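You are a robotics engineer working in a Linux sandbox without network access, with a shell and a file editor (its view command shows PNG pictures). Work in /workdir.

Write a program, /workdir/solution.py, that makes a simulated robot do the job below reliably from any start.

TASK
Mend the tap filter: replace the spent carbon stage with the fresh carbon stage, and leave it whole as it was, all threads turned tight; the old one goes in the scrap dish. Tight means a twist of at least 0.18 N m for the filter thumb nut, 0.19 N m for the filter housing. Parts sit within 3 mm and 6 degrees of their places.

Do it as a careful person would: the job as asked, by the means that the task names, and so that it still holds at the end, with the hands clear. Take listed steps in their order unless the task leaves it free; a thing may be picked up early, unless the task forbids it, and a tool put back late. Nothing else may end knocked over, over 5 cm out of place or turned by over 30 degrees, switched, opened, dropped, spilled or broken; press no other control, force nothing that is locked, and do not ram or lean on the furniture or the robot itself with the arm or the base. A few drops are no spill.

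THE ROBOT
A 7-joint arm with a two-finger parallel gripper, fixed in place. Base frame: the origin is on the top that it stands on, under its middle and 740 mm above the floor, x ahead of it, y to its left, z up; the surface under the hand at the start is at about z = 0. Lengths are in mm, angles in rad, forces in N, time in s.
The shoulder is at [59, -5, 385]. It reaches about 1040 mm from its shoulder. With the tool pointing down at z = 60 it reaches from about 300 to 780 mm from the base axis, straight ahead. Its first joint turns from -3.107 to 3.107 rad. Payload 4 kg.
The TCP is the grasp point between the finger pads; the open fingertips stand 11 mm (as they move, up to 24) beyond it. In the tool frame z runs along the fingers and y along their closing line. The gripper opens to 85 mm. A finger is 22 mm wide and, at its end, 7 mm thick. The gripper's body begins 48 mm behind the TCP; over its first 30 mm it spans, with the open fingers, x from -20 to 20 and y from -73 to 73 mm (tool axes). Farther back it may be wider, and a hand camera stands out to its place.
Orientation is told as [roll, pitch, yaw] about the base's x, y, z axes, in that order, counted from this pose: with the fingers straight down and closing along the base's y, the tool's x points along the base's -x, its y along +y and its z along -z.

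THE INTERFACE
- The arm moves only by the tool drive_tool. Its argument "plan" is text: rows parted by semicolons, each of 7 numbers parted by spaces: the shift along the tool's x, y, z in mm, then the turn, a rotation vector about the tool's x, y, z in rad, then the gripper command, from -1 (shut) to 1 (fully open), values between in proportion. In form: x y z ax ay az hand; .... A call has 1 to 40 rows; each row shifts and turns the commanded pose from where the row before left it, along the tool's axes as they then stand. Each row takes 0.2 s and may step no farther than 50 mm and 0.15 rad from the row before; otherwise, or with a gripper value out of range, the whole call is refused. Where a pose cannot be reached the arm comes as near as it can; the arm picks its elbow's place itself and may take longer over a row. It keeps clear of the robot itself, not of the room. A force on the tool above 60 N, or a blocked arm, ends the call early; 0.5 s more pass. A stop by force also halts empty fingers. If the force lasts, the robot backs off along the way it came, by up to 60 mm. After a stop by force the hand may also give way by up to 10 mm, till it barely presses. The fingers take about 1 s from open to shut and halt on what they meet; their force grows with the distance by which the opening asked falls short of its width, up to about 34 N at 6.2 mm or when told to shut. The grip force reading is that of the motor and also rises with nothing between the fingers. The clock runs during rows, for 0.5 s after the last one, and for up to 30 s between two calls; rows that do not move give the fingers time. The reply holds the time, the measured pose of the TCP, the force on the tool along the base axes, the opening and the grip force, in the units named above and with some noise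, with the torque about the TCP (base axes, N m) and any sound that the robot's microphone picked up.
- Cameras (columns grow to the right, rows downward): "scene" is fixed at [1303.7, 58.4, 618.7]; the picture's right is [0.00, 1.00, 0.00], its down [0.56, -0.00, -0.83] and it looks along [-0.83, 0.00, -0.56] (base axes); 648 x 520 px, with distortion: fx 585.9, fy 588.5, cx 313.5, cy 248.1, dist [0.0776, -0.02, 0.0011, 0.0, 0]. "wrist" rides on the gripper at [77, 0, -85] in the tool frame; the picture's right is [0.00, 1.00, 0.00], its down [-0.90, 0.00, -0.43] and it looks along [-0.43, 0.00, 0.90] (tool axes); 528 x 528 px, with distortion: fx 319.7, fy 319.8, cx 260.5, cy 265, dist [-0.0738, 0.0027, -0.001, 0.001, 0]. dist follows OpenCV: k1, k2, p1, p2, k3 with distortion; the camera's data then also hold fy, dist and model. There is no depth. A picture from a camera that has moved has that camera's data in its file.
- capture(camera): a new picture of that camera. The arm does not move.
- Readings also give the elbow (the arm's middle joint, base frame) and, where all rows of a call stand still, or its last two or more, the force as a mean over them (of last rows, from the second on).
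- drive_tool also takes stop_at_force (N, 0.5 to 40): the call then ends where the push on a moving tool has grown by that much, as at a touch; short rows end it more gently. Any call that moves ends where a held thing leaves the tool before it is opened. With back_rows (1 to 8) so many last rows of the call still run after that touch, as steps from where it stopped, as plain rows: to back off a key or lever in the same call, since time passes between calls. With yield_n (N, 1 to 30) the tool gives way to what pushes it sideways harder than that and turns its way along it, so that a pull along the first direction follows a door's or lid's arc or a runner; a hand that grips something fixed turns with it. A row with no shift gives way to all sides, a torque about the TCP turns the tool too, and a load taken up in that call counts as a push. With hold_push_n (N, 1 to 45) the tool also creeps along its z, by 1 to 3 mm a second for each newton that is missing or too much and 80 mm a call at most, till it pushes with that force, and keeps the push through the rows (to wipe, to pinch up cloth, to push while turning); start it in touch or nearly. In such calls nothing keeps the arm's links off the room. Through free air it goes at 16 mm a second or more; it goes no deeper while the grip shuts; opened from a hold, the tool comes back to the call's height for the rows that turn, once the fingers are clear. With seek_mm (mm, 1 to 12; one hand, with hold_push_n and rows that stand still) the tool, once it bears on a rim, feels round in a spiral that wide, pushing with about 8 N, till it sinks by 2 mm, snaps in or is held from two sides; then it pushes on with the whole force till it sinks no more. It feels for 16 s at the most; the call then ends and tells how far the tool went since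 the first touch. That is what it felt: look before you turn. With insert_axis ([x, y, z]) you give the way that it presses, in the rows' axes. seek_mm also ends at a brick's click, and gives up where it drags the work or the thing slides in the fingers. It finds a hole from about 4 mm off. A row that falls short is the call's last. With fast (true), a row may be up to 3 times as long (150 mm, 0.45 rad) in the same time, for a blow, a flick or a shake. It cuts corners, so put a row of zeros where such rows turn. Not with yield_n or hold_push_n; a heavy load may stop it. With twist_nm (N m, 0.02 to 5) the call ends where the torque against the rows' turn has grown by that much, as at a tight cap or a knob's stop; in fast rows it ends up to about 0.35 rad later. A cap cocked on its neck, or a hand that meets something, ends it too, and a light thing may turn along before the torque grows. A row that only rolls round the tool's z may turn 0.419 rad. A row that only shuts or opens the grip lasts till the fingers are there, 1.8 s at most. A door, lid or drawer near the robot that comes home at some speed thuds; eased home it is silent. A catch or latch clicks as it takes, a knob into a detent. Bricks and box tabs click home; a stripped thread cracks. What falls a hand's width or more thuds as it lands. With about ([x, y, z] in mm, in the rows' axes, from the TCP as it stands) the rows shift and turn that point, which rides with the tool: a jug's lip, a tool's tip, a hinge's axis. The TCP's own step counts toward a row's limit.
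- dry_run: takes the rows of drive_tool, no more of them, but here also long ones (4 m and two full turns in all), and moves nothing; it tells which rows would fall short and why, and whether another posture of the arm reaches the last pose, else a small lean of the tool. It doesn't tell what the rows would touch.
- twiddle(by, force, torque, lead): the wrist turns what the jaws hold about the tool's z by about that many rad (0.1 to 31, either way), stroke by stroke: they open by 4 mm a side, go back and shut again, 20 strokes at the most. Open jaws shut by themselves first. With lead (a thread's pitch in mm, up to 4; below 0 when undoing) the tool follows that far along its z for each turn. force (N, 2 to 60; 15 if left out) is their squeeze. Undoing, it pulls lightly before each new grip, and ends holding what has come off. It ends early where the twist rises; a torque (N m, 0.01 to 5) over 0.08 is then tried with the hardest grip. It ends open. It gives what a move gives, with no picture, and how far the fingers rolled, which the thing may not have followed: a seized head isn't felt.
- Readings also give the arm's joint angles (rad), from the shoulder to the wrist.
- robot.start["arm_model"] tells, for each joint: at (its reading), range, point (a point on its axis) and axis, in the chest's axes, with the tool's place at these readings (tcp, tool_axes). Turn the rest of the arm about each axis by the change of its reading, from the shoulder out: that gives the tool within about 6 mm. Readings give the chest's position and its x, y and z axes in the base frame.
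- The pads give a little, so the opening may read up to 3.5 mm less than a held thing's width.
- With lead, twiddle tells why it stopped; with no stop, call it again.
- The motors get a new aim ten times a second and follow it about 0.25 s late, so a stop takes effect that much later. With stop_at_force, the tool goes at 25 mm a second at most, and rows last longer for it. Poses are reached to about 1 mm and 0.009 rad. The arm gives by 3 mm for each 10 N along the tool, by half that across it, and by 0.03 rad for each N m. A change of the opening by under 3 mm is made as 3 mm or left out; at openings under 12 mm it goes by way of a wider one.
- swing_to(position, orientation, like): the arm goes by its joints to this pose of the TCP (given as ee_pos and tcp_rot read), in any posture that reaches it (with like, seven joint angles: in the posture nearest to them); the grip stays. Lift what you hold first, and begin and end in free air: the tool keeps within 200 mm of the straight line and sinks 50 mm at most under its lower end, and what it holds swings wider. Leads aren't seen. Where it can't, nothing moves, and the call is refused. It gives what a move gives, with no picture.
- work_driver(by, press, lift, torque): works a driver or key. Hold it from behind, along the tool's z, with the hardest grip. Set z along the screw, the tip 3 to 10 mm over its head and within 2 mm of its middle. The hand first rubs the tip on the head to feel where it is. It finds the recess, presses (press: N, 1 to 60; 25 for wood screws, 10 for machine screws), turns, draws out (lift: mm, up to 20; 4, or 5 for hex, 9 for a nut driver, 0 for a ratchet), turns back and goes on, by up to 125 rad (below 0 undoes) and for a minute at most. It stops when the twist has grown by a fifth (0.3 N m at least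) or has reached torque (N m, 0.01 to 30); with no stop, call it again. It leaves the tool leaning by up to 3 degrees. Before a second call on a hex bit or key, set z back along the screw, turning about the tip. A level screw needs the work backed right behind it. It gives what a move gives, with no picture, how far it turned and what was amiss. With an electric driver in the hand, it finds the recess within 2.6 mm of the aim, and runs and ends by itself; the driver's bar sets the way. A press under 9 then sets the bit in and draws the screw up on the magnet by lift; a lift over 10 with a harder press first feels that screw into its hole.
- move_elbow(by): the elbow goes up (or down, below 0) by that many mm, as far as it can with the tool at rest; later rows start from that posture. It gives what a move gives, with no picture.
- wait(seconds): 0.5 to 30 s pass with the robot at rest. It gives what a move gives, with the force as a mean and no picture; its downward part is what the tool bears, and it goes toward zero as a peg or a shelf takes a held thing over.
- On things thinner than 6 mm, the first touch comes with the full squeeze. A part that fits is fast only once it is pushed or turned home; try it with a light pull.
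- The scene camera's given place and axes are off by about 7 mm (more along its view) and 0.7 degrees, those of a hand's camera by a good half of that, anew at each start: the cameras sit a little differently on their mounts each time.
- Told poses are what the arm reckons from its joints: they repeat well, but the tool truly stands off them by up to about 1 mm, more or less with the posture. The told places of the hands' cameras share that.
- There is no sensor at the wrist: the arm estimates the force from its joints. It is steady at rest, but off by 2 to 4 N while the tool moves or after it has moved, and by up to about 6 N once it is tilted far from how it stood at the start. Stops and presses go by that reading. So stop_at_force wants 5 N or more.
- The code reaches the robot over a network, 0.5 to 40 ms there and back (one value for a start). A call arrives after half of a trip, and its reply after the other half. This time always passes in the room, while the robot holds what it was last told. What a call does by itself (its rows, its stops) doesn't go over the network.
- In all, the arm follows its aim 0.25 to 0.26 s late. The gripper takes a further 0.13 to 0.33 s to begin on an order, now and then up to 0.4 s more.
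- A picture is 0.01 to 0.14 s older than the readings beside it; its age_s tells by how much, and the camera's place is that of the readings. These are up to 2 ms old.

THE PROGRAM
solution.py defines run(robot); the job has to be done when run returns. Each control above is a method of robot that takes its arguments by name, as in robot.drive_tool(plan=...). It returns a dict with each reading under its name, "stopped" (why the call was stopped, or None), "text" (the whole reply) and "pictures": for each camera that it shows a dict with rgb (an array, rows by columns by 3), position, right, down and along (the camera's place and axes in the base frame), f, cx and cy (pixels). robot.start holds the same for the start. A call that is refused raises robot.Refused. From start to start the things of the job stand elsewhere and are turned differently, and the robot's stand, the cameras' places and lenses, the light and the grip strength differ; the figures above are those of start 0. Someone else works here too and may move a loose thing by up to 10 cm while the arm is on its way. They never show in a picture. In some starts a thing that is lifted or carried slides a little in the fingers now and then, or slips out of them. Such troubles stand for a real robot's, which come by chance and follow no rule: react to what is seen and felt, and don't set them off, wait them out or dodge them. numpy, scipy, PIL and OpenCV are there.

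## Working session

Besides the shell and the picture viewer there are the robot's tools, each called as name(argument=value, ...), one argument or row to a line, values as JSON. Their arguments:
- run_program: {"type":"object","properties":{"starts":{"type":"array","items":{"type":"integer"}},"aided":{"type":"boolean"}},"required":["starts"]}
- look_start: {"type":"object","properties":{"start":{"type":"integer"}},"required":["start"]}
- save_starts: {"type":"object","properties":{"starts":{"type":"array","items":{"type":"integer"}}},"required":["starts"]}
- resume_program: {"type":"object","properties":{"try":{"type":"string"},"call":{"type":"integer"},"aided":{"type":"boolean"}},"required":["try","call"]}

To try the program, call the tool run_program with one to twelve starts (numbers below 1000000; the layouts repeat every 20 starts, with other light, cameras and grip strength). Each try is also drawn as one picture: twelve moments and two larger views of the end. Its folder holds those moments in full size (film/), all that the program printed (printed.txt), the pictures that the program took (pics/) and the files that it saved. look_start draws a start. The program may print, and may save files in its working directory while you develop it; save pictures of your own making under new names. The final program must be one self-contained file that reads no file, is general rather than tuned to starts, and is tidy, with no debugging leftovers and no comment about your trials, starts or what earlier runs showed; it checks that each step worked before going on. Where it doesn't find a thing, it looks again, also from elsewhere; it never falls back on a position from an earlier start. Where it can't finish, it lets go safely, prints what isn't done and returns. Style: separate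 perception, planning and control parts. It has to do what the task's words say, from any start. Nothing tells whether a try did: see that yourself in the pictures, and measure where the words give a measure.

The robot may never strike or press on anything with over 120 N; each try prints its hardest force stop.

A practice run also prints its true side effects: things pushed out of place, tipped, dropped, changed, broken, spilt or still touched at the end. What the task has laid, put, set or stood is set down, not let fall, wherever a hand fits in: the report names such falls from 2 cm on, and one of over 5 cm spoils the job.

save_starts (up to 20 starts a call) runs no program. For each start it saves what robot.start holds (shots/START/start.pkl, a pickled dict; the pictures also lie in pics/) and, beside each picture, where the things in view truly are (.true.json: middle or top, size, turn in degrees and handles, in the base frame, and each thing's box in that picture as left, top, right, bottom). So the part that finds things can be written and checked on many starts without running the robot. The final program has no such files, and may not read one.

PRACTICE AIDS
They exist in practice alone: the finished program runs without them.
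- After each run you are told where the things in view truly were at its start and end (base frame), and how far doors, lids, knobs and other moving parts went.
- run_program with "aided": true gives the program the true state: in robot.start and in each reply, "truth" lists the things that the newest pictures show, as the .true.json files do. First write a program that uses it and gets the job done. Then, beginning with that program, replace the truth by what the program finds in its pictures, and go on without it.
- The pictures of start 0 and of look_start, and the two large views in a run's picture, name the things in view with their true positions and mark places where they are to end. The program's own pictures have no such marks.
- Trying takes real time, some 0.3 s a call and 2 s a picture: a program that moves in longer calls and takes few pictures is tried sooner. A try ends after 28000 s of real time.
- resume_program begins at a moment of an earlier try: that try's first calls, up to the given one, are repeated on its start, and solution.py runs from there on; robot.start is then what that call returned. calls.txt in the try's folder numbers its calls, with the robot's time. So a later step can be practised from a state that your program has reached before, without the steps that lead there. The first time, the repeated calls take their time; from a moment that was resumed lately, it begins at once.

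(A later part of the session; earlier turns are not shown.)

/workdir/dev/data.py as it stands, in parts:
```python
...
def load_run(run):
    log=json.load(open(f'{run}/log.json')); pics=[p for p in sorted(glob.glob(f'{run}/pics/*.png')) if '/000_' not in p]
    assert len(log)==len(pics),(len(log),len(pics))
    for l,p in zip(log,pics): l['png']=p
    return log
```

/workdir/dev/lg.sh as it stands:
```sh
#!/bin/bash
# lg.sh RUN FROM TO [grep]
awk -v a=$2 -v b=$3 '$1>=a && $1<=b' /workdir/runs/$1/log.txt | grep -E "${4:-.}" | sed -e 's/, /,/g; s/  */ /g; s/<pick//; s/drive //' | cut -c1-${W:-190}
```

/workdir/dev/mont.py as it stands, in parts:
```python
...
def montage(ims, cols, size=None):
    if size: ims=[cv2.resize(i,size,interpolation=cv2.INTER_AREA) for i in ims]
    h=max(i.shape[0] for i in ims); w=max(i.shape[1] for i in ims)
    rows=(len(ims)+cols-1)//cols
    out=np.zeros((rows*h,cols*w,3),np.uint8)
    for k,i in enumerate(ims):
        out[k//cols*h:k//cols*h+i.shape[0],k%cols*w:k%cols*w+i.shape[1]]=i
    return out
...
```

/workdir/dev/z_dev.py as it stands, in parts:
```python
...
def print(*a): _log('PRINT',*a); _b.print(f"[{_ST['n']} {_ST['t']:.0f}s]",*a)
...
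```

```bash
cd /workdir && W=230 dev/lg.sh 015_start11 537 790 | head -260
```

```text
 537 699.2 PIC 102 from_hand<lower_onto_rod<put_on_rod
 537 699.2 fit_held fresh carbon stage 0.52 [-1.3,-0.8,26.8] ax [0.062,-0.005,-0.998] T [627.0,-201.0,132.0] tilt 0 yaw 12.0
 537 699.2 check_hold [-1.7,-0.8,27.5] ax [0.015,-0.005,-1.0]
 537 699.2 track_foot 0.87 [625.4,-200.3,0.0] T [625.0,-201.0,36.0] -178.0
 538 700.1 move<lower_onto_rod<put_on_rod p [626.7,-198.8,145.4] r [-0.002,0.016,-1.568] F [-0.6,2.4,-1.1] tq -0.21 g 47.9 j [-0.4,1.7] 
 539 702.4 feel<lower_onto<lower_onto_rod p [625.4,-200.3,118.5] r [-0.002,0.014,-1.569] F [0.8,1.5,-1.2] tq -0.22 g 47.9 j [-0.4,1.7] {'stop_at_force': 7.0} stopped in row 9: the force on the tool changed by as much as was asked;
 539 702.4 lower_onto False goal [626.3,-199.0,75.5] at [625.4,-200.3,118.5]
 540 703.1 move<lower_onto_rod<put_on_rod p [626.1,-199.0,124.3] r [-0.002,0.014,-1.567] F [-0.3,1.3,-1.8] tq -0.09 g 47.9 j [-0.4,1.7] 
 541 704.2 wait rest<from_hand<lower_onto_rod p [625.9,-199.2,123.9] r [-0.002,0.014,-1.569] F [-0.3,1.3,-1.8] tq -0.08 g 47.9 j [-0.4,1.7] 
 542 704.2 PIC 103 from_hand<lower_onto_rod<put_on_rod
 542 704.2 fit_held fresh carbon stage 0.52 [-2.0,-0.8,27.6] ax [0.072,-0.005,-0.997] T [626.0,-200.0,110.0] tilt 1 yaw 12.0
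 542 704.2 check_hold [-2.5,-0.8,28.3] ax [0.025,-0.005,-1.0]
 542 704.2 track_foot 0.82 [625.4,-200.2,0.0] T [625.0,-201.0,36.0] -178.0
 543 705.0 move<lower_onto_rod<put_on_rod p [626.6,-198.3,124.4] r [-0.007,0.028,-1.574] F [-0.4,0.6,-2.3] tq -0.05 g 47.9 j [-0.4,1.7] 
 544 706.3 feel<lower_onto<lower_onto_rod p [626.4,-199.2,119.9] r [-0.009,0.023,-1.576] F [-1.6,0.7,-1.1] tq -0.19 g 47.9 j [-0.4,1.7] {'stop_at_force': 7.0} stopped in row 4: the force on the tool changed by as much as was asked
 544 706.3 lower_onto False goal [626.3,-198.5,76.3] at [626.4,-199.2,119.9]
 545 707.0 move<lower_onto_rod<put_on_rod p [626.7,-198.2,125.8] r [-0.007,0.024,-1.576] F [-1.8,2.1,-3.4] tq -0.12 g 47.9 j [-0.4,1.7] 
 546 708.0 wait rest<from_hand<lower_onto_rod p [626.7,-198.2,125.6] r [-0.009,0.024,-1.576] F [-1.4,2.4,-3.0] tq -0.12 g 47.9 j [-0.4,1.7] 
 547 708.0 PIC 104 from_hand<lower_onto_rod<put_on_rod
 547 708.0 fit_held fresh carbon stage 0.51 [-2.2,-0.8,27.3] ax [0.072,-0.005,-0.997] T [626.0,-199.0,112.0] tilt 2 yaw 12.0
 547 708.0 check_hold [-2.7,-0.8,28.0] ax [0.024,-0.005,-1.0]
 547 708.0 track_foot 0.83 [625.6,-200.4,0.0] T [625.0,-201.0,36.0] -178.0
 548 708.9 move<lower_onto_rod<put_on_rod p [627.3,-198.8,124.9] r [-0.005,0.024,-1.567] F [-1.6,0.7,-1.8] tq -0.03 g 47.9 j [-0.4,1.7] 
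 549 710.2 feel<lower_onto<lower_onto_rod p [626.9,-198.6,121.0] r [-0.005,0.024,-1.567] F [-3.7,2.6,0.7] tq -0.03 g 47.9 j [-0.4,1.7] {'stop_at_force': 7.0} stopped in row 4: the force on the tool changed by as much as was asked;
 549 710.2 lower_onto False goal [627.9,-198.4,76.1] at [626.9,-198.6,121.0]
 550 711.0 move<lower_onto_rod<put_on_rod p [627.2,-198.6,125.2] r [-0.007,0.025,-1.569] F [-2.0,0.2,-2.6] tq 0.09 g 47.9 j [-0.4,1.7] 
 551 712.0 wait rest<from_hand<lower_onto_rod p [627.3,-198.8,125.4] r [-0.007,0.025,-1.569] F [-1.9,0.2,-2.5] tq 0.09 g 47.9 j [-0.4,1.7] 
 552 712.0 PIC 105 from_hand<lower_onto_rod<put_on_rod
 552 712.0 fit_held fresh carbon stage 0.56 [-1.8,-0.8,27.4] ax [0.076,-0.005,-0.997] T [627.0,-200.0,111.0] tilt 2 yaw 12.0
 552 712.0 check_hold [-2.3,-0.8,28.1] ax [0.028,-0.005,-1.0]
 552 712.0 track_foot 0.85 [625.5,-200.1,0.0] T [625.0,-201.0,36.0] -178.0
 553 712.8 move<lower_onto_rod<put_on_rod p [627.2,-198.6,125.7] r [-0.012,0.028,-1.57] F [-1.6,-1.2,-2.1] tq 0.02 g 47.9 j [-0.4,1.7] 
 554 714.1 feel<lower_onto<lower_onto_rod p [626.7,-198.1,120.8] r [-0.01,0.024,-1.576] F [-3.5,-0.4,-0.7] tq -0.07 g 47.9 j [-0.4,1.7] {'stop_at_force': 7.0} stopped in row 4: the force on the tool changed by as much as was asked
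 554 714.1 lower_onto False goal [626.9,-197.3,76.2] at [626.7,-198.1,120.8]
 555 714.9 move<lower_onto_rod<put_on_rod p [626.6,-198.3,124.8] r [-0.009,0.033,-1.576] F [-3.4,0.2,-3.5] tq -0.05 g 47.9 j [-0.4,1.7] 
 556 715.9 wait rest<from_hand<lower_onto_rod p [626.6,-198.3,125.0] r [-0.011,0.033,-1.576] F [-3.3,0.2,-3.7] tq -0.05 g 47.9 j [-0.4,1.7] 
 557 715.9 PIC 106 from_hand<lower_onto_rod<put_on_rod
 557 715.9 fit_held fresh carbon stage 0.55 [-2.4,-0.8,26.4] ax [0.279,-0.005,-0.96] T [626.0,-199.0,111.0] tilt 2 yaw 12.0
 557 715.9 check_hold [-3.0,-0.8,26.9] ax [0.233,-0.005,-0.973]
 557 715.9 track_foot 0.84 [625.6,-200.2,0.0] T [625.0,-201.0,36.0] -178.0
 558 717.4 move<lower_onto_rod<put_on_rod p [626.4,-203.5,126.6] r [-0.005,0.236,-1.571] F [-3.0,-2.2,-0.4] tq -0.17 g 47.9 j [-0.5,1.9] 
 559 718.7 feel<lower_onto<lower_onto_rod p [626.7,-203.6,122.1] r [-0.004,0.236,-1.571] F [-3.3,0.3,-0.6] tq -0.09 g 47.9 j [-0.5,1.9] {'stop_at_force': 7.0} stopped in row 4: the force on the tool changed by as much as was asked
 559 718.7 lower_onto False goal [625.5,-202.7,74.9] at [626.7,-203.6,122.1]
 560 719.4 move<lower_onto_rod<put_on_rod p [626.4,-203.5,127.0] r [-0.005,0.236,-1.571] F [-2.0,-1.0,-3.2] tq -0.13 g 47.9 j [-0.5,1.9] 
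 561 720.5 wait rest<from_hand<lower_onto_rod p [626.4,-203.4,127.4] r [-0.005,0.234,-1.571] F [-2.2,-1.0,-3.1] tq -0.14 g 47.9 j [-0.5,1.9] 
 562 720.5 PIC 107 from_hand<lower_onto_rod<put_on_rod
 562 720.5 fit_held fresh carbon stage 0.55 [-2.3,-0.8,26.8] ax [0.292,-0.005,-0.956] T [626.0,-201.0,113.0] tilt 14 yaw 12.0
 562 720.5 check_hold [-2.9,-0.8,27.4] ax [0.247,-0.005,-0.969]
 562 720.5 track_foot 0.88 [626.3,-200.2,0.0] T [625.0,-201.0,36.0] -178.0
 563 721.3 move<lower_onto_rod<put_on_rod p [626.4,-203.7,127.9] r [-0.003,0.253,-1.573] F [-2.6,-1.6,-2.7] tq -0.18 g 47.9 j [-0.5,1.9] 
 564 722.7 feel<lower_onto<lower_onto_rod p [626.4,-203.7,122.3] r [0.0,0.25,-1.573] F [-1.3,0.2,-1.3] tq -0.13 g 47.9 j [-0.5,1.9] {'stop_at_force': 7.0} stopped in row 5: the force on the tool changed by as much as was asked; th
 564 722.7 lower_onto False goal [626.1,-204.9,75.3] at [626.4,-203.7,122.3]
 565 723.4 move<lower_onto_rod<put_on_rod p [626.2,-203.4,127.4] r [0.0,0.248,-1.573] F [-1.2,-1.0,-1.0] tq -0.19 g 47.9 j [-0.5,1.9] 
 566 724.4 wait rest<from_hand<lower_onto_rod p [626.1,-203.4,127.5] r [0.0,0.248,-1.573] F [-1.3,-1.0,-0.9] tq -0.2 g 47.9 j [-0.5,1.9] 
 567 724.4 PIC 108 from_hand<lower_onto_rod<put_on_rod
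 567 724.4 fit_held fresh carbon stage 0.50 [-2.3,-0.8,25.0] ax [0.38,-0.005,-0.925] T [626.0,-201.0,114.0] tilt 14 yaw 12.0
 567 724.4 check_hold [-2.9,-0.8,25.5] ax [0.335,-0.005,-0.942]
 567 724.4 track_foot 0.86 [626.2,-200.2,0.0] T [625.0,-201.0,36.0] -178.0
 568 725.2 move<lower_onto_rod<put_on_rod p [626.9,-206.3,127.9] r [-0.008,0.344,-1.574] F [-3.0,2.1,-0.7] tq -0.11 g 47.9 j [-0.5,1.9] 
 569 726.6 feel<lower_onto<lower_onto_rod p [627.5,-206.9,121.9] r [-0.005,0.342,-1.573] F [-3.4,0.4,-0.4] tq -0.09 g 47.9 j [-0.5,1.9] {'stop_at_force': 7.0} stopped in row 5: the force on the tool changed by as much as was asked
 569 726.6 lower_onto False goal [627.6,-207.3,73.0] at [627.5,-206.9,121.9]
 570 727.3 move<lower_onto_rod<put_on_rod p [627.0,-206.4,127.2] r [-0.007,0.34,-1.574] F [-2.0,0.3,-2.6] tq -0.02 g 47.9 j [-0.5,1.9] 
 571 728.3 wait rest<from_hand<lower_onto_rod p [627.0,-206.4,127.4] r [-0.007,0.34,-1.574] F [-2.0,0.3,-2.4] tq -0.01 g 47.9 j [-0.5,1.9] 
 572 728.3 PIC 109 from_hand<lower_onto_rod<put_on_rod
 572 728.3 fit_held fresh carbon stage 0.55 [-1.0,-0.8,23.0] ax [0.438,-0.005,-0.899] T [627.0,-203.0,114.0] tilt 20 yaw 11.0
 572 728.3 check_hold [-1.7,-0.8,23.5] ax [0.394,-0.005,-0.919]
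 572 728.3 track_foot 0.90 [626.0,-200.2,0.0] T [625.0,-201.0,36.0] -178.0
 573 729.1 move<lower_onto_rod<put_on_rod p [628.0,-208.4,127.1] r [-0.019,0.405,-1.576] F [-5.8,-0.8,-3.0] tq -0.18 g 47.9 j [-0.6,2.0] 
 574 730.4 feel<lower_onto<lower_onto_rod p [627.6,-208.3,121.9] r [-0.014,0.407,-1.571] F [-4.4,-1.0,0.3] tq -0.01 g 47.9 j [-0.6,2.0] {'stop_at_force': 7.0} stopped in row 4: the force on the tool changed by as much as was asked
 574 730.4 lower_onto False goal [629.7,-207.9,70.3] at [627.6,-208.3,121.9]
 575 731.1 move<lower_onto_rod<put_on_rod p [628.0,-208.6,126.1] r [-0.012,0.407,-1.569] F [-4.1,-1.5,-4.2] tq -0.09 g 47.9 j [-0.6,2.0] 
 576 732.1 wait rest<from_hand<lower_onto_rod p [628.0,-208.6,126.2] r [-0.012,0.407,-1.569] F [-4.2,-1.5,-3.8] tq -0.08 g 47.9 j [-0.6,2.0] 
 577 732.1 PIC 110 from_hand<lower_onto_rod<put_on_rod
 577 732.1 fit_held fresh carbon stage 0.52 [3.8,-0.8,20.5] ax [0.352,-0.005,-0.936] T [627.0,-204.0,113.0] tilt 23 yaw 11.0
 577 732.1 check_hold [3.2,-0.8,21.1] ax [0.308,-0.005,-0.951]
 577 732.1 track_foot 0.95 [626.0,-199.9,0.0] T [625.0,-201.0,36.0] -178.0
 578 733.3 move<lower_onto_rod<put_on_rod p [628.0,-206.6,126.8] r [-0.002,0.312,-1.569] F [-6.5,0.2,-0.8] tq 0.02 g 47.9 j [-0.5,1.9] 
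 579 734.6 feel<lower_onto<lower_onto_rod p [627.6,-206.5,121.5] r [-0.002,0.314,-1.566] F [-2.2,2.7,-1.4] tq -0.09 g 47.9 j [-0.5,1.9] {'stop_at_force': 7.0} stopped in row 4: the force on the tool changed by as much as was asked
 579 734.6 lower_onto False goal [628.7,-207.2,67.1] at [627.6,-206.5,121.5]
 580 735.3 move<lower_onto_rod<put_on_rod p [627.3,-206.3,127.7] r [-0.002,0.314,-1.567] F [-2.5,2.6,-2.6] tq -0.17 g 47.9 j [-0.5,1.9] 
 581 736.4 wait rest<from_hand<lower_onto_rod p [627.5,-206.5,127.9] r [-0.002,0.314,-1.567] F [-2.4,2.8,-2.6] tq -0.17 g 47.9 j [-0.5,1.9] 
 582 736.4 PIC 111 from_hand<lower_onto_rod<put_on_rod
 582 736.4 fit_held fresh carbon stage 0.49 [-0.5,-0.8,23.0] ax [0.426,-0.005,-0.905] T [627.0,-203.0,114.0] tilt 18 yaw 12.0
 582 736.4 check_hold [-1.1,-0.8,23.5] ax [0.382,-0.005,-0.924]
 582 736.4 track_foot 0.89 [626.2,-200.0,0.0] T [625.0,-201.0,36.0] -178.0
 583 737.7 move<lower_onto_rod<put_on_rod p [626.2,-207.2,127.6] r [-0.007,0.394,-1.58] F [-2.8,-0.7,-0.9] tq -0.18 g 47.9 j [-0.6,2.0] 
 584 739.2 feel<lower_onto<lower_onto_rod p [627.3,-208.3,121.9] r [-0.005,0.393,-1.578] F [-2.0,2.2,-0.6] tq -0.26 g 47.9 j [-0.5,2.0] {'stop_at_force': 7.0} stopped in row 5: the force on the tool changed by as much as was asked
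 584 739.2 lower_onto False goal [626.5,-205.2,70.2] at [627.3,-208.3,121.9]
 585 739.9 move<lower_onto_rod<put_on_rod p [627.0,-207.6,127.3] r [-0.005,0.391,-1.578] F [-1.0,2.0,-2.5] tq -0.06 g 47.9 j [-0.5,2.0] 
 586 740.9 wait rest<from_hand<lower_onto_rod p [627.3,-207.9,127.2] r [-0.005,0.391,-1.578] F [-1.1,2.0,-2.2] tq -0.08 g 47.9 j [-0.5,2.0] 
 587 740.9 PIC 112 from_hand<lower_onto_rod<put_on_rod
 587 740.9 fit_held fresh carbon stage 0.52 [-1.0,-0.8,22.9] ax [0.444,-0.005,-0.896] T [627.0,-204.0,114.0] tilt 23 yaw 11.0
 587 740.9 check_hold [-1.7,-0.8,23.4] ax [0.401,-0.005,-0.916]
 587 740.9 track_foot 0.89 [626.4,-200.2,0.0] T [625.0,-201.0,36.0] -178.0
 588 741.7 move<lower_onto_rod<put_on_rod p [624.6,-207.2,127.3] r [-0.004,0.41,-1.578] F [-0.9,1.8,-3.3] tq -0.17 g 47.9 j [-0.6,2.0] 
 589 742.9 feel<lower_onto<lower_onto_rod p [625.0,-207.3,122.7] r [-0.004,0.41,-1.578] F [-1.3,-0.1,-2.7] tq -0.2 g 47.9 j [-0.6,2.0] {'stop_at_force': 7.0} stopped in row 4: the force on the tool changed by as much as was asked;
 589 742.9 lower_onto False goal [624.8,-206.8,70.1] at [625.0,-207.3,122.7]
 590 743.6 move<lower_onto_rod<put_on_rod p [624.5,-207.4,127.5] r [-0.003,0.408,-1.578] F [1.1,-0.5,-3.6] tq -0.23 g 47.9 j [-0.6,2.0] 
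 591 744.6 wait rest<from_hand<lower_onto_rod p [624.5,-207.4,127.5] r [-0.003,0.408,-1.578] F [1.0,-0.7,-3.4] tq -0.23 g 47.9 j [-0.6,2.0] 
 592 744.6 PIC 113 from_hand<lower_onto_rod<put_on_rod
 592 744.6 fit_held fresh carbon stage 0.59 [-0.7,-0.8,22.9] ax [0.435,-0.005,-0.9] T [624.0,-203.0,115.0] tilt 24 yaw 11.0
 592 744.6 check_hold [-1.4,-0.8,23.4] ax [0.392,-0.005,-0.92]
 592 744.6 track_foot 0.96 [626.4,-200.1,0.0] T [625.0,-201.0,36.0] -178.0
 593 746.1 move<lower_onto_rod<put_on_rod p [625.5,-208.0,128.6] r [-0.012,0.405,-1.571] F [-1.4,2.6,-1.7] tq -0.21 g 47.9 j [-0.6,2.0] 
 594 747.6 feel<lower_onto<lower_onto_rod p [624.8,-209.0,120.4] r [-0.012,0.405,-1.571] F [-2.8,2.3,0.4] tq -0.09 g 47.9 j [-0.6,2.0] {'stop_at_force': 7.0} stopped in row 5: the force on the tool changed by as much as was asked;
 594 747.6 lower_onto False goal [624.8,-209.2,70.0] at [624.8,-209.0,120.4]
 595 748.3 move<lower_onto_rod<put_on_rod p [624.4,-208.1,126.3] r [-0.012,0.405,-1.573] F [-0.5,1.4,-0.4] tq -0.22 g 47.9 j [-0.6,2.0] 
 596 749.3 wait rest<from_hand<lower_onto_rod p [624.5,-208.1,126.2] r [-0.012,0.405,-1.573] F [-0.5,1.4,-0.2] tq -0.22 g 47.9 j [-0.6,2.0] 
 597 749.3 PIC 114 from_hand<lower_onto_rod<put_on_rod
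 597 749.3 fit_held fresh carbon stage 0.54 [-1.7,-0.8,22.5] ax [0.486,-0.005,-0.874] T [624.0,-204.0,113.0] tilt 23 yaw 11.0
 597 749.3 check_hold [-2.4,-0.8,23.0] ax [0.444,-0.005,-0.896]
 597 749.3 track_foot 0.94 [626.3,-199.9,0.0] T [625.0,-201.0,36.0] -178.0
 598 750.1 move<lower_onto_rod<put_on_rod p [626.6,-210.2,126.2] r [-0.005,0.461,-1.567] F [0.7,3.2,-1.4] tq -0.04 g 47.9 j [-0.6,2.0] 
 599 751.4 feel<lower_onto<lower_onto_rod p [626.4,-210.1,121.3] r [-0.007,0.459,-1.567] F [-1.6,2.6,-0.8] tq -0.06 g 47.9 j [-0.6,2.0] {'stop_at_force': 7.0} stopped in row 4: the force on the tool changed by as much as was asked
 599 751.4 lower_onto False goal [626.6,-210.7,69.6] at [626.4,-210.1,121.3]
 600 752.1 move<lower_onto_rod<put_on_rod p [626.3,-210.4,127.2] r [-0.005,0.459,-1.567] F [-2.4,2.6,-3.2] tq -0.26 g 47.9 j [-0.6,2.0] 
 601 753.1 wait rest<from_hand<lower_onto_rod p [626.3,-210.5,127.1] r [-0.005,0.459,-1.567] F [-2.4,2.6,-3.1] tq -0.26 g 47.9 j [-0.6,2.0] 
 602 753.1 PIC 115 from_hand<lower_onto_rod<put_on_rod
 602 753.1 fit_held fresh carbon stage 0.52 [0.1,-0.8,21.0] ax [0.491,-0.005,-0.871] T [626.0,-205.0,114.0] tilt 26 yaw 11.0
 602 753.1 check_hold [-0.6,-0.8,21.4] ax [0.449,-0.005,-0.893]
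 602 753.1 track_foot 0.97 [626.2,-200.0,0.0] T [625.0,-201.0,36.0] -178.0
 603 753.9 move<lower_onto_rod<put_on_rod p [627.6,-211.2,126.8] r [0.0,0.465,-1.572] F [-3.9,3.9,-1.1] tq -0.03 g 47.9 j [-0.6,2.0] 
 604 755.1 feel<lower_onto<lower_onto_rod p [627.3,-209.9,122.0] r [-0.006,0.47,-1.572] F [-5.2,4.4,1.7] tq -0.17 g 47.9 j [-0.6,2.0] {'stop_at_force': 7.0} stopped in row 4: the force on the tool changed by as much as was asked; 
 604 755.1 lower_onto False goal [628.8,-211.2,67.4] at [627.3,-209.9,122.0]
 605 755.9 move<lower_onto_rod<put_on_rod p [627.6,-211.0,127.1] r [-0.002,0.468,-1.576] F [-4.7,3.9,-3.0] tq -0.15 g 47.9 j [-0.6,2.0] 
 605 755.9 PRINT Fresh carbon stage: it does not go onto the rod.
 606 756.9 wait rest<is_holding<let_go p [627.7,-211.0,127.2] r [-0.004,0.468,-1.576] F [-4.8,3.4,-2.3] tq -0.13 g 47.9 j [-0.6,2.0] 
 607 758.1 wait rest<is_holding<lower_and_open p [627.7,-211.1,127.3] r [-0.004,0.468,-1.576] F [-4.8,3.4,-2.2] tq -0.13 g 47.9 j [-0.6,2.0] 
 608 759.4 feel<lower_and_open<let_go p [627.3,-210.0,122.1] r [-0.005,0.473,-1.574] F [-2.3,4.1,-0.2] tq -0.09 g 47.9 j [-0.6,2.0] {'stop_at_force': 6.0} stopped in row 4: the force on the tool changed by as much as was asked; th
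 609 760.5 set_fingers<let_go<<module> p [629.3,-212.0,122.6] r [-0.002,0.466,-1.581] F [-1.3,4.0,-1.2] tq -0.13 g 61.6 j [-0.6,2.0] 
 610 762.2 move<let_go<<module> p [628.8,-210.9,200.5] r [-0.003,0.466,-1.581] F [-2.1,2.9,-1.6] tq -0.08 g 61.6 j [-0.6,2.0] 
 611 763.5 move<travel<look_down_on p [627.7,-211.8,300.8] r [0.003,-0.005,-1.576] F [-0.6,1.3,-2.1] tq -0.08 g 61.6 j [-0.4,1.7] 
 612 764.2 move<travel<look_down_on p [628.3,-210.7,300.7] r [0.003,-0.005,-1.576] F [0.0,1.1,-0.3] tq -0.08 g 61.6 j [-0.4,1.7] 
 613 765.2 wait rest<from_hand<look_down_on p [628.2,-210.7,300.4] r [0.002,-0.005,-1.576] F [0.0,1.1,-0.3] tq -0.08 g 61.6 j [-0.4,1.7] 
 614 765.2 PIC 116 from_hand<look_down_on<lookouts
 614 765.2 candidates fresh carbon stage 0.55 [380.2,-71.6,0.0] ax [0.0,0.0,1.0]; 0.54 [624.2,-188.3,48.0] ax [0.0,0.0,1.0]; 0.52 [393.9,-68.3,22.8] ax [-0.954,-0.301,0.0] T [624.0,-201.0,60.0] tilt 0 yaw 35.0
 615 768.2 move<travel<look_down_on p [381.0,-71.2,191.9] r [0.003,-0.002,-1.861] F [-0.1,1.4,-1.2] tq -0.2 g 61.6 j [-0.4,1.2] 
 616 768.9 move<travel<look_down_on p [381.3,-71.4,191.8] r [0.003,0.0,-1.861] F [-0.2,1.5,-1.3] tq -0.2 g 61.6 j [-0.4,1.2] 
 617 769.9 wait rest<from_hand<look_down_on p [381.2,-71.4,191.8] r [0.003,0.0,-1.861] F [-0.2,1.5,-1.3] tq -0.2 g 61.6 j [-0.4,1.2] 
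 618 769.9 PIC 117 from_hand<look_down_on<confirm
 618 769.9 candidates fresh carbon stage 0.47 [392.1,-21.3,22.8] ax [-0.999,0.047,0.0]; 0.42 [389.6,-11.9,22.8] ax [-0.794,-0.608,0.0]; 0.40 [389.9,-91.9,22.8] ax [-0.731,0.682,-0.0] T [624.0,-201.0,60.0] tilt 0 yaw 35.0
 619 773.0 move<travel<look_down_on p [623.8,-188.9,238.7] r [-0.001,-0.002,-1.971] F [-2.9,1.9,-1.6] tq -0.04 g 61.6 j [-0.3,1.3] 
 620 773.9 move<travel<look_down_on p [624.3,-188.6,239.5] r [0.0,-0.002,-1.96] F [-0.6,2.3,-1.2] tq -0.15 g 61.6 j [-0.3,1.3] 
 621 774.9 wait rest<from_hand<look_down_on p [624.2,-188.9,239.5] r [0.0,-0.002,-1.962] F [-0.5,2.3,-1.0] tq -0.15 g 61.6 j [-0.3,1.3] 
 622 774.9 PIC 118 from_hand<look_down_on<confirm
 622 774.9 candidates fresh carbon stage 0.73 [625.8,-200.3,48.0] ax [0.0,0.0,1.0] T [624.0,-201.0,60.0] tilt 0 yaw 35.0
 623 776.4 set_fingers<hover_over<take p [624.2,-188.9,239.5] r [0.0,-0.002,-1.962] F [-0.5,2.3,-1.0] tq -0.15 g 66.9 j [-0.3,1.3] 
 624 777.7 move<travel<hover_over p [626.6,-200.1,159.8] r [0.004,0.002,-1.572] F [-0.2,2.5,-1.5] tq -0.24 g 66.9 j [-0.4,1.7] 
 625 778.4 move<travel<hover_over p [625.9,-200.3,159.3] r [0.002,0.003,-1.572] F [0.7,2.9,-0.3] tq -0.11 g 66.9 j [-0.4,1.7] 
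 626 779.4 wait rest<from_hand<hover_over p [626.0,-200.4,159.5] r [0.002,0.002,-1.572] F [0.7,2.9,-0.3] tq -0.11 g 66.9 j [-0.4,1.7] 
 627 779.4 PIC 119 from_hand<hover_over<take
 627 779.4 track_foot 0.85 [625.6,-200.1,0.0] T [625.0,-201.0,36.0] -178.0
 627 779.4 track fresh carbon stage True (0.53,0.53) [625.6,-200.2,48.0] ax [0.0,0.0,1.0] T [624.0,-201.0,60.0] tilt 0 yaw 35.0
 628 780.5 move<hover_over<take p [625.3,-200.2,124.7] r [0.001,0.002,-1.574] F [0.9,2.6,1.3] tq -0.09 g 66.9 j [-0.4,1.7] 
 629 783.2 feel<take p [625.3,-200.5,73.0] r [0.002,0.002,-1.572] F [0.1,2.0,-0.9] tq -0.06 g 66.9 j [-0.4,1.6] {'stop_at_force': 9.0}
 630 784.2 wait rest<from_hand<take p [625.5,-200.4,73.5] r [0.002,0.002,-1.572] F [0.0,2.1,-0.9] tq -0.06 g 66.9 j [-0.4,1.6] 
 631 784.2 PIC 120 from_hand<take
 632 786.1 set_fingers<take p [624.8,-200.4,73.6] r [-0.005,0.0,-1.574] F [0.6,2.4,-0.3] tq 0.02 g 47.1 j [-0.4,1.6] 
 633 787.1 wait rest<is_holding<take p [624.8,-200.4,73.6] r [-0.005,0.0,-1.574] F [0.7,3.1,0.0] tq 0.02 g 47.1 j [-0.4,1.6] 
 634 788.1 wait rest<from_hand<take p [624.8,-200.4,73.6] r [-0.005,0.0,-1.574] F [0.7,3.0,0.0] tq 0.02 g 47.1 j [-0.4,1.6] 
 635 788.1 PIC 121 from_hand<take
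 635 788.1 fit_held fresh carbon stage 0.59 [-0.4,0.5,24.9] ax [0.058,-0.005,-0.998] T [625.0,-202.0,60.0] tilt 0 yaw 35.0
 635 788.1 take [-0.4,0.5,25.6] ax [0.0,-0.005,-1.0]
 636 790.3 move<draw_off_rod p [625.3,-200.2,144.8] r [-0.005,0.0,-1.574] F [-0.7,2.7,-2.2] tq -0.05 g 47.1 j [-0.4,1.7] 
 637 791.0 move<travel<lower_onto_rod p [625.0,-200.2,162.5] r [-0.005,0.002,-1.574] F [-0.4,1.8,-1.5] tq -0.17 g 47.1 j [-0.4,1.7] 
 638 791.7 move<travel<lower_onto_rod p [624.9,-199.8,145.1] r [-0.005,0.0,-1.574] F [-1.7,2.4,-2.3] tq -0.18 g 47.1 j [-0.4,1.7] 
 639 792.7 wait rest<from_hand<lower_onto_rod p [624.9,-199.6,145.1] r [-0.005,0.0,-1.574] F [-1.1,2.5,-2.0] tq -0.16 g 47.1 j [-0.4,1.7] 
 640 792.7 PIC 122 from_hand<lower_onto_rod<put_on_rod
 640 792.7 fit_held fresh carbon stage 0.75 [-0.1,0.5,24.8] ax [0.055,-0.005,-0.998] T [625.0,-201.0,131.0] tilt 0 yaw 35.0
 640 792.7 check_hold [-0.1,0.5,25.5] ax [-0.004,-0.005,-1.0]
 640 792.7 track_foot 0.85 [625.5,-200.3,0.0] T [625.0,-201.0,36.0] -178.0
 641 793.5 move<lower_onto_rod<put_on_rod p [625.3,-200.4,144.8] r [-0.002,-0.008,-1.574] F [0.7,2.6,-3.3] tq -0.01 g 47.1 j [-0.4,1.7] 
 642 797.0 feel<lower_onto<lower_onto_rod p [625.0,-200.2,85.1] r [-0.002,-0.008,-1.574] F [0.9,1.7,-0.7] tq -0.09 g 47.1 j [-0.4,1.6] {'stop_at_force': 7.0}
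 643 799.4 feel<lower_onto<lower_onto_rod p [625.4,-200.4,73.5] r [-0.004,-0.003,-1.574] F [0.4,2.7,-0.8] tq 0.03 g 47.1 j [-0.3,1.6] {'stop_at_force': 6.0} stopped in row 9: the force on the tool changed by as much as was asked; 
 643 799.4 lower_onto True goal [625.2,-200.1,73.5] at [625.4,-200.4,73.5]
 644 800.5 set_fingers<release<put_on_rod p [625.4,-200.4,73.4] r [-0.004,-0.003,-1.574] F [0.5,2.7,-1.5] tq 0.03 g 61.2 j [-0.3,1.6] 
 645 802.0 move<release<put_on_rod p [625.6,-200.7,124.1] r [-0.002,-0.003,-1.574] F [-1.2,1.5,-0.9] tq 0.07 g 61.2 j [-0.4,1.7] 
 646 803.0 wait rest<from_hand<release p [625.1,-200.5,123.7] r [-0.004,-0.003,-1.574] F [-1.2,1.5,-1.0] tq 0.07 g 61.2 j [-0.4,1.7] 
 647 803.0 PIC 123 from_hand<release<put_on_rod
 647 803.0 track_foot 0.84 [625.4,-200.2,0.0] T [625.0,-201.0,36.0] -178.0
 647 803.0 track fresh carbon stage True (0.59,0.59) [625.7,-200.8,48.0] ax [0.0,0.0,1.0] T [625.0,-202.0,60.0] tilt 0 yaw 34.0
 648 804.2 set_fingers<hover_over<take p [625.2,-200.5,123.7] r [-0.004,-0.003,-1.574] F [-1.2,1.5,-1.0] tq 0.08 g 67.3 j [-0.4,1.7] 
 649 805.0 move<travel<hover_over p [625.0,-200.0,155.4] r [-0.002,-0.003,-1.573] F [-1.5,2.0,-2.3] tq -0.06 g 67.3 j [-0.4,1.7] 
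 650 811.7 move<travel<hover_over p [559.7,-327.2,156.2] r [0.0,-0.004,1.053] F [0.4,1.7,-1.9] tq -0.01 g 67.3 j [0.5,-1.2] 
 651 812.8 move<travel<hover_over p [559.1,-328.2,76.4] r [0.0,-0.004,1.051] F [-0.6,2.2,-1.0] tq -0.24 g 67.3 j [0.4,-1.2] 
 652 813.9 wait rest<from_hand<hover_over p [558.9,-327.8,76.6] r [0.0,-0.004,1.051] F [0.2,2.3,-1.4] tq -0.24 g 67.3 j [0.4,-1.2] 
 653 813.9 PIC 124 from_hand<hover_over<take
 653 813.9 track sediment stage True (0.73,0.73) [559.2,-327.5,0.0] ax [0.0,0.0,1.0] T [558.0,-328.0,12.0] tilt 0 yaw 137.0
 654 814.6 move<hover_over<take p [560.0,-327.7,76.1] r [0.003,0.002,1.045] F [-0.9,1.0,-1.6] tq -0.03 g 67.3 j [0.5,-1.2] 
 655 817.4 feel<take p [558.8,-327.8,26.1] r [0.004,0.002,1.043] F [0.6,3.2,-1.5] tq -0.08 g 67.3 j [0.4,-1.2] {'stop_at_force': 9.0}
 656 818.4 wait rest<from_hand<take p [558.9,-327.9,26.6] r [0.004,0.002,1.043] F [0.5,3.2,-1.6] tq -0.08 g 67.3 j [0.4,-1.2] 
 657 818.4 PIC 125 from_hand<take
 658 820.4 set_fingers<take p [559.2,-328.0,26.6] r [0.002,0.002,1.043] F [0.4,3.2,-1.4] tq -0.09 g 47.9 j [0.4,-1.2] 
 659 821.5 wait rest<is_holding<take p [559.2,-328.0,26.6] r [0.002,0.002,1.043] F [0.4,3.3,-1.3] tq -0.09 g 47.9 j [0.4,-1.2] 
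 660 822.5 wait rest<from_hand<take p [559.2,-328.0,26.6] r [0.002,0.002,1.043] F [0.4,3.3,-1.3] tq -0.09 g 47.9 j [0.4,-1.2] 
 661 822.5 PIC 126 from_hand<take
 661 822.5 fit_held sediment stage 0.81 [0.4,-0.1,24.8] ax [-0.005,0.002,-1.0] T [558.0,-329.0,12.0] tilt 0 yaw 137.0
 661 822.5 take [-1.0,-0.1,26.6] ax [0.002,0.002,-1.0]
 662 824.5 move<travel<lower_onto_rod p [559.2,-327.4,164.8] r [0.004,0.002,1.045] F [1.7,1.8,-2.8] tq -0.19 g 47.9 j [0.5,-1.2] 
 663 826.4 move<travel<lower_onto_rod p [626.0,-200.3,165.1] r [0.002,0.005,1.826] F [0.3,1.4,-2.5] tq -0.08 g 47.9 j [0.3,-0.8] 
 664 827.1 move<travel<lower_onto_rod p [625.0,-201.9,147.2] r [0.0,0.003,1.829] F [-0.7,1.3,-2.8] tq -0.02 g 47.9 j [0.3,-0.8] 
 665 828.2 wait rest<from_hand<lower_onto_rod p [625.4,-201.4,146.5] r [0.0,0.002,1.829] F [-0.5,1.2,-1.6] tq -0.07 g 47.9 j [0.3,-0.8] 
 666 828.2 PIC 127 from_hand<lower_onto_rod<put_on_rod
 666 828.2 fit_held sediment stage 0.57 [2.6,-0.1,23.5] ax [-0.027,0.002,-1.0] T [625.0,-202.0,132.0] tilt 0 yaw -178.0
 666 828.2 check_hold [1.3,-0.1,25.3] ax [-0.02,0.002,-1.0]
 666 828.2 track_foot 0.81 [625.7,-200.2,0.0] T [625.0,-201.0,36.0] -178.0
 667 829.0 move<lower_onto_rod<put_on_rod p [625.1,-199.6,146.7] r [0.0,-0.021,1.829] F [-1.1,2.1,-2.1] tq -0.03 g 47.9 j [0.3,-0.8] 
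 668 831.5 feel<lower_onto<lower_onto_rod p [625.1,-200.3,109.6] r [0.002,-0.021,1.829] F [0.1,1.9,-1.9] tq -0.05 g 47.9 j [0.3,-0.8] {'stop_at_force': 7.0}
 669 833.6 feel<lower_onto<lower_onto_rod p [625.0,-199.9,99.0] r [0.002,-0.019,1.829] F [0.5,-0.3,-0.6] tq 0.02 g 47.9 j [0.3,-0.8] {'stop_at_force': 6.0} stopped in row 8: the force on the tool changed by as much as was asked; t
 669 833.6 lower_onto True goal [625.5,-199.4,97.3] at [625.0,-199.9,99.0]
 670 834.9 set_fingers<release<put_on_rod p [625.0,-199.5,98.8] r [0.002,-0.019,1.829] F [0.0,0.1,-0.7] tq 0.03 g 60.8 j [0.3,-0.8] 
 671 836.4 move<release<put_on_rod p [624.9,-199.5,149.2] r [0.002,-0.019,1.829] F [-1.7,2.1,-1.8] tq 0.0 g 60.8 j [0.3,-0.8] 
 672 837.4 wait rest<from_hand<release p [625.1,-199.4,149.4] r [0.002,-0.019,1.829] F [-1.6,2.0,-1.9] tq 0.0 g 60.8 j [0.3,-0.8] 
 673 837.4 PIC 128 from_hand<release<put_on_rod
 673 837.4 track_foot 0.78 [625.8,-200.2,0.0] T [625.0,-201.0,36.0] -178.0
 673 837.4 track sediment stage True (0.58,0.58) [626.0,-199.6,72.0] ax [0.0,0.0,1.0] T [625.0,-200.0,84.0] tilt 0 yaw -178.0
 674 838.8 set_fingers<hover_over<take p [625.1,-199.4,149.3] r [0.002,-0.019,1.829] F [-1.6,2.0,-1.9] tq 0.0 g 50.9 j [0.3,-0.8] 
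 675 839.5 move<travel<hover_over p [625.0,-199.4,158.7] r [0.002,-0.019,1.829] F [0.0,1.7,-0.9] tq -0.01 g 50.9 j [0.3,-0.8] 
 676 841.4 move<travel<hover_over p [479.6,-212.4,158.9] r [-0.004,-0.002,2.619] F [-0.4,1.4,0.1] tq -0.01 g 50.9 j [0.1,0.0] 
 677 842.5 move<travel<hover_over p [479.7,-213.2,75.1] r [-0.002,-0.005,2.618] F [-1.7,0.5,-2.3] tq 0.02 g 50.9 j [0.1,0.0] 
 678 843.5 wait rest<from_hand<hover_over p [480.0,-213.3,75.9] r [-0.002,-0.003,2.618] F [-1.2,1.5,-2.8] tq -0.02 g 50.9 j [0.1,0.0] 
 679 843.5 PIC 129 from_hand<hover_over<take
 679 843.5 track thumb nut True (0.68,0.68) [479.3,-213.2,0.0] ax [0.0,0.0,1.0] T [478.0,-214.0,8.0] tilt 0 yaw 99.0
 680 844.3 move<hover_over<take p [479.9,-213.3,75.8] r [-0.002,-0.003,2.618] F [-1.1,1.6,-2.8] tq -0.01 g 50.9 j [0.1,0.0] 
 681 847.0 feel<take p [479.9,-213.5,24.7] r [0.004,0.002,2.618] F [-0.8,2.8,-0.7] tq -0.07 g 50.9 j [0.1,0.0] {'stop_at_force': 9.0}
 682 848.0 wait rest<from_hand<take p [480.0,-213.5,25.1] r [0.004,0.002,2.618] F [-0.7,2.7,-0.7] tq -0.07 g 50.9 j [0.1,0.0] 
 683 848.0 PIC 130 from_hand<take
 684 849.6 set_fingers<take p [480.0,-213.5,25.2] r [0.004,0.002,2.618] F [-0.7,2.7,-0.5] tq -0.07 g 31.5 j [0.1,0.0] 
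 685 850.6 wait rest<is_holding<take p [480.0,-213.5,25.2] r [0.004,0.002,2.618] F [-0.7,2.8,-0.3] tq -0.06 g 31.5 j [0.1,0.0] 
 686 851.6 wait rest<from_hand<take p [480.0,-213.5,25.2] r [0.004,0.002,2.618] F [-0.7,2.8,-0.2] tq -0.06 g 31.5 j [0.1,0.0] 
 687 851.6 PIC 131 from_hand<take
 687 851.6 fit_held thumb nut 0.69 [-1.6,-0.7,25.7] ax [0.047,0.004,-0.999] T [479.0,-214.0,8.0] tilt 0 yaw 99.0
 687 851.6 take [-0.4,-0.7,25.2] ax [0.002,0.004,-1.0]
 688 853.7 move<travel<lower_onto_rod p [479.8,-212.6,163.7] r [0.004,0.003,2.618] F [-0.9,2.2,-2.4] tq -0.23 g 31.5 j [0.1,0.0] 
 689 857.8 move<travel<lower_onto_rod p [626.9,-199.1,163.3] r [0.003,-0.003,-1.574] F [0.4,1.1,-1.6] tq -0.05 g 31.5 j [-0.4,1.6] 
 690 858.5 move<travel<lower_onto_rod p [627.0,-199.1,145.8] r [0.003,0.005,-1.569] F [-1.3,3.0,-1.7] tq 0.08 g 31.5 j [-0.4,1.6] 
 691 859.5 wait rest<from_hand<lower_onto_rod p [626.7,-199.5,145.5] r [0.003,0.003,-1.569] F [-1.4,2.9,-1.7] tq 0.08 g 31.5 j [-0.4,1.6] 
 692 859.5 PIC 132 from_hand<lower_onto_rod<put_on_rod
 692 859.5 fit_held thumb nut 0.58 [-4.5,-0.7,29.0] ax [0.073,0.004,-0.997] T [627.0,-201.0,128.0] tilt 0 yaw -141.0
 692 859.5 check_hold [-3.3,-0.7,28.5] ax [0.028,0.004,-1.0]
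 692 859.5 track_foot 0.83 [625.6,-200.3,0.0] T [625.0,-201.0,36.0] -178.0
 693 860.3 move<lower_onto_rod<put_on_rod p [626.2,-197.9,145.3] r [0.006,0.025,-1.569] F [-1.1,2.4,-2.3] tq -0.06 g 31.5 j [-0.4,1.7] 
 694 861.0 feel<lower_onto<lower_onto_rod p [626.1,-198.0,143.9] r [0.006,0.023,-1.569] F [-1.8,2.4,-2.4] tq 0.0 g 31.5 j [-0.4,1.7] {'stop_at_force': 7.0}
 695 863.2 feel<lower_onto<lower_onto_rod p [626.6,-197.9,133.7] r [0.006,0.023,-1.569] F [-2.4,3.3,-0.4] tq -0.14 g 31.5 j [-0.4,1.7] {'stop_at_force': 6.0} stopped in row 8: the force on the tool changed by as much as was asked;
 695 863.2 lower_onto True goal [626.3,-197.8,132.1] at [626.6,-197.9,133.7]
 696 869.1 screw<screw_down<put_on_rod p [624.7,-201.0,128.7] r [0.002,0.028,1.108] F [1.4,0.6,4.3] tq -0.01 g 31.5 j [0.5,-1.4] {'hold_push_n': 5.0}
 697 870.3 rise<screw_down<put_on_rod p [623.8,-201.4,130.6] r [0.0,0.026,1.108] F [2.1,1.7,-2.7] tq 0.0 g 31.5 j [0.5,-1.4] 
 698 871.4 rise<comes_free<screw_down p [624.0,-201.2,134.3] r [0.0,0.028,1.108] F [-1.7,1.6,-1.8] tq -0.1 g 31.5 j [0.5,-1.4] 
 698 871.4 comes_free True
 698 871.4 PRINT Thumb nut: its thread did not take.
 699 872.4 wait rest<is_holding<let_go p [624.0,-201.2,134.1] r [0.0,0.028,1.108] F [-1.9,1.6,-2.0] tq -0.1 g 31.5 j [0.5,-1.4] 
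 700 873.5 move<travel<put_aside p [624.4,-201.4,168.1] r [0.002,0.028,1.108] F [1.3,1.8,-2.3] tq 0.01 g 31.5 j [0.5,-1.4] 
 701 876.2 move<travel<put_aside p [481.8,-169.6,168.9] r [0.002,0.026,2.349] F [0.3,1.1,-0.9] tq 0.02 g 31.5 j [0.2,-0.3] 
 702 877.9 move<travel<put_aside p [480.5,-168.9,53.9] r [0.004,0.024,2.358] F [-1.0,0.7,-1.3] tq -0.08 g 31.5 j [0.1,-0.2] 
 703 879.0 wait rest<from_hand<put_aside p [480.7,-168.9,54.4] r [0.004,0.024,2.358] F [-0.6,0.9,-1.0] tq -0.04 g 31.5 j [0.1,-0.2] 
 704 879.0 PIC 133 from_hand<put_aside<let_go
 704 879.0 fit_held thumb nut 0.71 [-3.7,-0.7,27.1] ax [0.103,0.004,-0.995] T [480.0,-169.0,37.0] tilt 0 yaw 84.0
 704 879.0 check_hold [-2.6,-0.7,26.7] ax [0.058,0.004,-0.998]
 705 880.3 feel<lower_onto<put_aside p [480.6,-169.1,39.4] r [0.004,0.056,2.356] F [-1.1,2.3,-2.4] tq -0.05 g 31.5 j [0.1,-0.2] {'stop_at_force': 7.0}
 706 882.8 feel<lower_onto<put_aside p [480.3,-169.1,25.3] r [0.004,0.056,2.358] F [0.3,1.4,-1.1] tq 0.01 g 31.5 j [0.1,-0.2] {'stop_at_force': 6.0} stopped in row 9: the force on the tool changed by as much as was asked; the comm
```

```bash
cd /workdir && cat dev/data.py dev/mont.py && ls runs/015_start11/pics | head -5 && ls runs/015_start11/pics | wc -l && python3 - <<'E'
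import json
L=json.load(open('runs/015_start11/log.json'))
for i,l in enumerate(L):
    if l['gap']<60 and l['cam']=='wrist' and any(w in l['who'] for w in ('take','lower_onto_rod','put_aside','put_in_dish')) and 'hover' not in l['who']: print(i,l['n'],l['who'][10:],l['p'],l['gap'],end=' | ')
E
```

```text
import json,glob,cv2,numpy as np
def load_pic(png):
    d=json.load(open(png[:-4]+'.json')); d['rgb']=cv2.imread(png)[:,:,::-1].copy(); return d
def load_run(run):
    log=json.load(open(f'{run}/log.json')); pics=[p for p in sorted(glob.glob(f'{run}/pics/*.png')) if '/000_' not in p]
    assert len(log)==len(pics),(len(log),len(pics))
    for l,p in zip(log,pics): l['png']=p
    return log
import cv2, numpy as np, sys
def montage(ims, cols, size=None):
    if size: ims=[cv2.resize(i,size,interpolation=cv2.INTER_AREA) for i in ims]
    h=max(i.shape[0] for i in ims); w=max(i.shape[1] for i in ims)
    rows=(len(ims)+cols-1)//cols
    out=np.zeros((rows*h,cols*w,3),np.uint8)
    for k,i in enumerate(ims):
        out[k//cols*h:k//cols*h+i.shape[0],k%cols*w:k%cols*w+i.shape[1]]=i
    return out
if __name__=='__main__':
    for cam in ('scene','wrist'):
        for part in range(0,20,6):
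            ims=[]
            for s in range(part,min(20,part+6)):
                im=cv2.imread(f'shots/{s}/pics/000_{cam}.png')
                cv2.putText(im,str(s),(5,25),0,0.9,(0,255,255),2)
                ims.append(im)
            cv2.imwrite(f'dev/m_{cam}_{part}.png',montage(ims,3))
000_scene.json
000_scene.png
000_wrist.json
000_wrist.png
004_scene.json
448
13 44 take<pick [639.3, -214.9, 149.5] 55.1 | 14 48 take<pick [637.9, -215.0, 149.9] 36.1 | 18 95 put_aside<<module> [600.0, -16.2, 149.5] 36.1 | 19 101 release<put_aside [595.1, -15.9, 174.4] 48.6 | 21 110 take<pick [639.0, -213.6, 121.0] 48.6 | 22 114 take<pick [637.9, -213.5, 121.0] 30.8 | 32 173 take<pick [624.1, -206.9, 128.6] 50.5 | 33 177 take<pick [623.8, -206.8, 128.7] 31.2 | 35 197 take<pick [623.4, -208.4, 128.2] 50.2 | 36 201 take<pick [622.9, -208.5, 128.4] 31.5 | 39 233 take<pick [625.6, -205.9, 129.1] 50.2 | 40 237 take<pick [625.6, -205.9, 129.2] 31.5 | 46 305 take<pick [625.5, -201.1, 127.9] 50.9 | 47 309 take<pick [624.6, -201.4, 128.2] 31.5 | 49 332 put_aside<<module> [475.9, -211.5, 49.7] 31.5 | 50 338 release<put_aside [476.7, -212.3, 74.9] 44.1 | 53 352 take<pick [625.5, -200.8, 98.0] 47.9 | 54 358 put_aside<<module> [559.4, -329.1, 51.6] 47.9 | 96 505 take<pick [625.3, -201.5, 74.6] 46.7 | 97 511 put_in_dish<<module> [342.9, -35.9, 141.5] 46.7 | 101 532 take<pick [465.9, -100.8, 25.8] 47.9 | 102 537 lower_onto_rod<put_on_rod [627.2, -199.7, 145.5] 47.9 | 103 542 lower_onto_rod<put_on_rod [625.9, -199.2, 123.9] 47.9 | 104 547 lower_onto_rod<put_on_rod [626.7, -198.2, 125.6] 47.9 | 105 552 lower_onto_rod<put_on_rod [627.3, -198.8, 125.4] 47.9 | 106 557 lower_onto_rod<put_on_rod [626.6, -198.3, 125.0] 47.9 | 107 562 lower_onto_rod<put_on_rod [626.4, -203.4, 127.4] 47.9 | 108 567 lower_onto_rod<put_on_rod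 [626.1, -203.4, 127.5] 47.9 | 109 572 lower_onto_rod<put_on_rod [627.0, -206.4, 127.4] 47.9 | 110 577 lower_onto_rod<put_on_rod [628.0, -208.6, 126.2] 47.9 | 111 582 lower_onto_rod<put_on_rod [627.5, -206.5, 127.9] 47.9 | 112 587 lower_onto_rod<put_on_rod [627.3, -207.9, 127.2] 47.9 | 113 592 lower_onto_rod<put_on_rod [624.5, -207.4, 127.5] 47.9 | 114 597 lower_onto_rod<put_on_rod [624.5, -208.1, 126.2] 47.9 | 115 602 lower_onto_rod<put_on_rod [626.3, -210.5, 127.1] 47.9 | 121 635 take<pick [624.8, -200.4, 73.6] 47.1 | 122 640 lower_onto_rod<put_on_rod [624.9, -199.6, 145.1] 47.1 | 126 661 take<pick [559.2, -328.0, 26.6] 47.9 | 127 666 lower_onto_rod<put_on_rod [625.4, -201.4, 146.5] 47.9 | 130 683 take<pick [480.0, -213.5, 25.1] 50.9 | 131 687 take<pick [480.0, -213.5, 25.2] 31.5 | 132 692 lower_onto_rod<put_on_rod [626.7, -199.5, 145.5] 31.5 | 133 704 put_aside<let_go [480.7, -168.9, 54.4] 31.5 | 134 710 release<put_aside [480.5, -168.8, 75.2] 44.5 | 136 720 take<pick [481.2, -168.0, 24.3] 50.5 | 137 724 take<pick [481.2, -168.1, 24.4] 31.5 | 138 729 lower_onto_rod<put_on_rod [626.3, -201.3, 144.1] 31.5 | 139 741 put_aside<let_go [479.9, -169.9, 54.8] 31.5 | 140 747 release<put_aside [479.9, -169.1, 74.4] 44.1 | 142 757 take<pick [482.4, -169.3, 25.7] 50.2 | 143 761 take<pick [482.4, -169.3, 25.8] 31.5 | 144 766 lower_onto_rod<put_on_rod [627.1, -199.6, 146.3] 31.5 | 145 771 lower_onto_rod<put_on_rod [627.3, -196.5, 137.7] 31.5 | 147 789 put_aside<let_go [486.7, -157.8, 58.0] 15.2 | 148 795 release<put_aside [486.0, -156.6, 76.2] 44.1 | 162 850 take<pick [493.0, -150.9, 28.0] 50.2 | 163 854 take<pick [493.0, -150.4, 27.7] 31.2 | 164 859 put_aside<pick [477.4, -149.9, 54.2] 31.2 | 165 866 put_aside<pick [474.6, -195.5, 63.3] 31.2 | 166 873 put_aside<pick [466.9, -249.1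, 60.5] 31.2 | 167 879 release<put_aside [466.6, -248.0, 75.7] 44.1 | 171 897 take<pick [468.2, -247.9, 24.7] 50.2 | 172 901 take<pick [468.2, -247.9, 24.8] 31.2 | 173 906 lower_onto_rod<put_on_rod [626.5, -199.8, 144.9] 31.2 | 
```

```bash
cd /workdir && cat > dev/v1.py <<'E'
from dev.env import *
L=load_run('runs/015_start11')
ims=[]
for i in (121,122,126,127,131,132,14,18):
    im=cv2.imread(L[i]['png']); im=cv2.resize(im[170:450,120:400],None,fx=1.6,fy=1.6,interpolation=cv2.INTER_CUBIC); cv2.putText(im,str(i),(5,20),0,.7,(0,0,255),2); ims.append(im)
cv2.imwrite('dev/o.png',montage(ims,4))
E
python3 -m dev.v1
```

```text
(no output)
```

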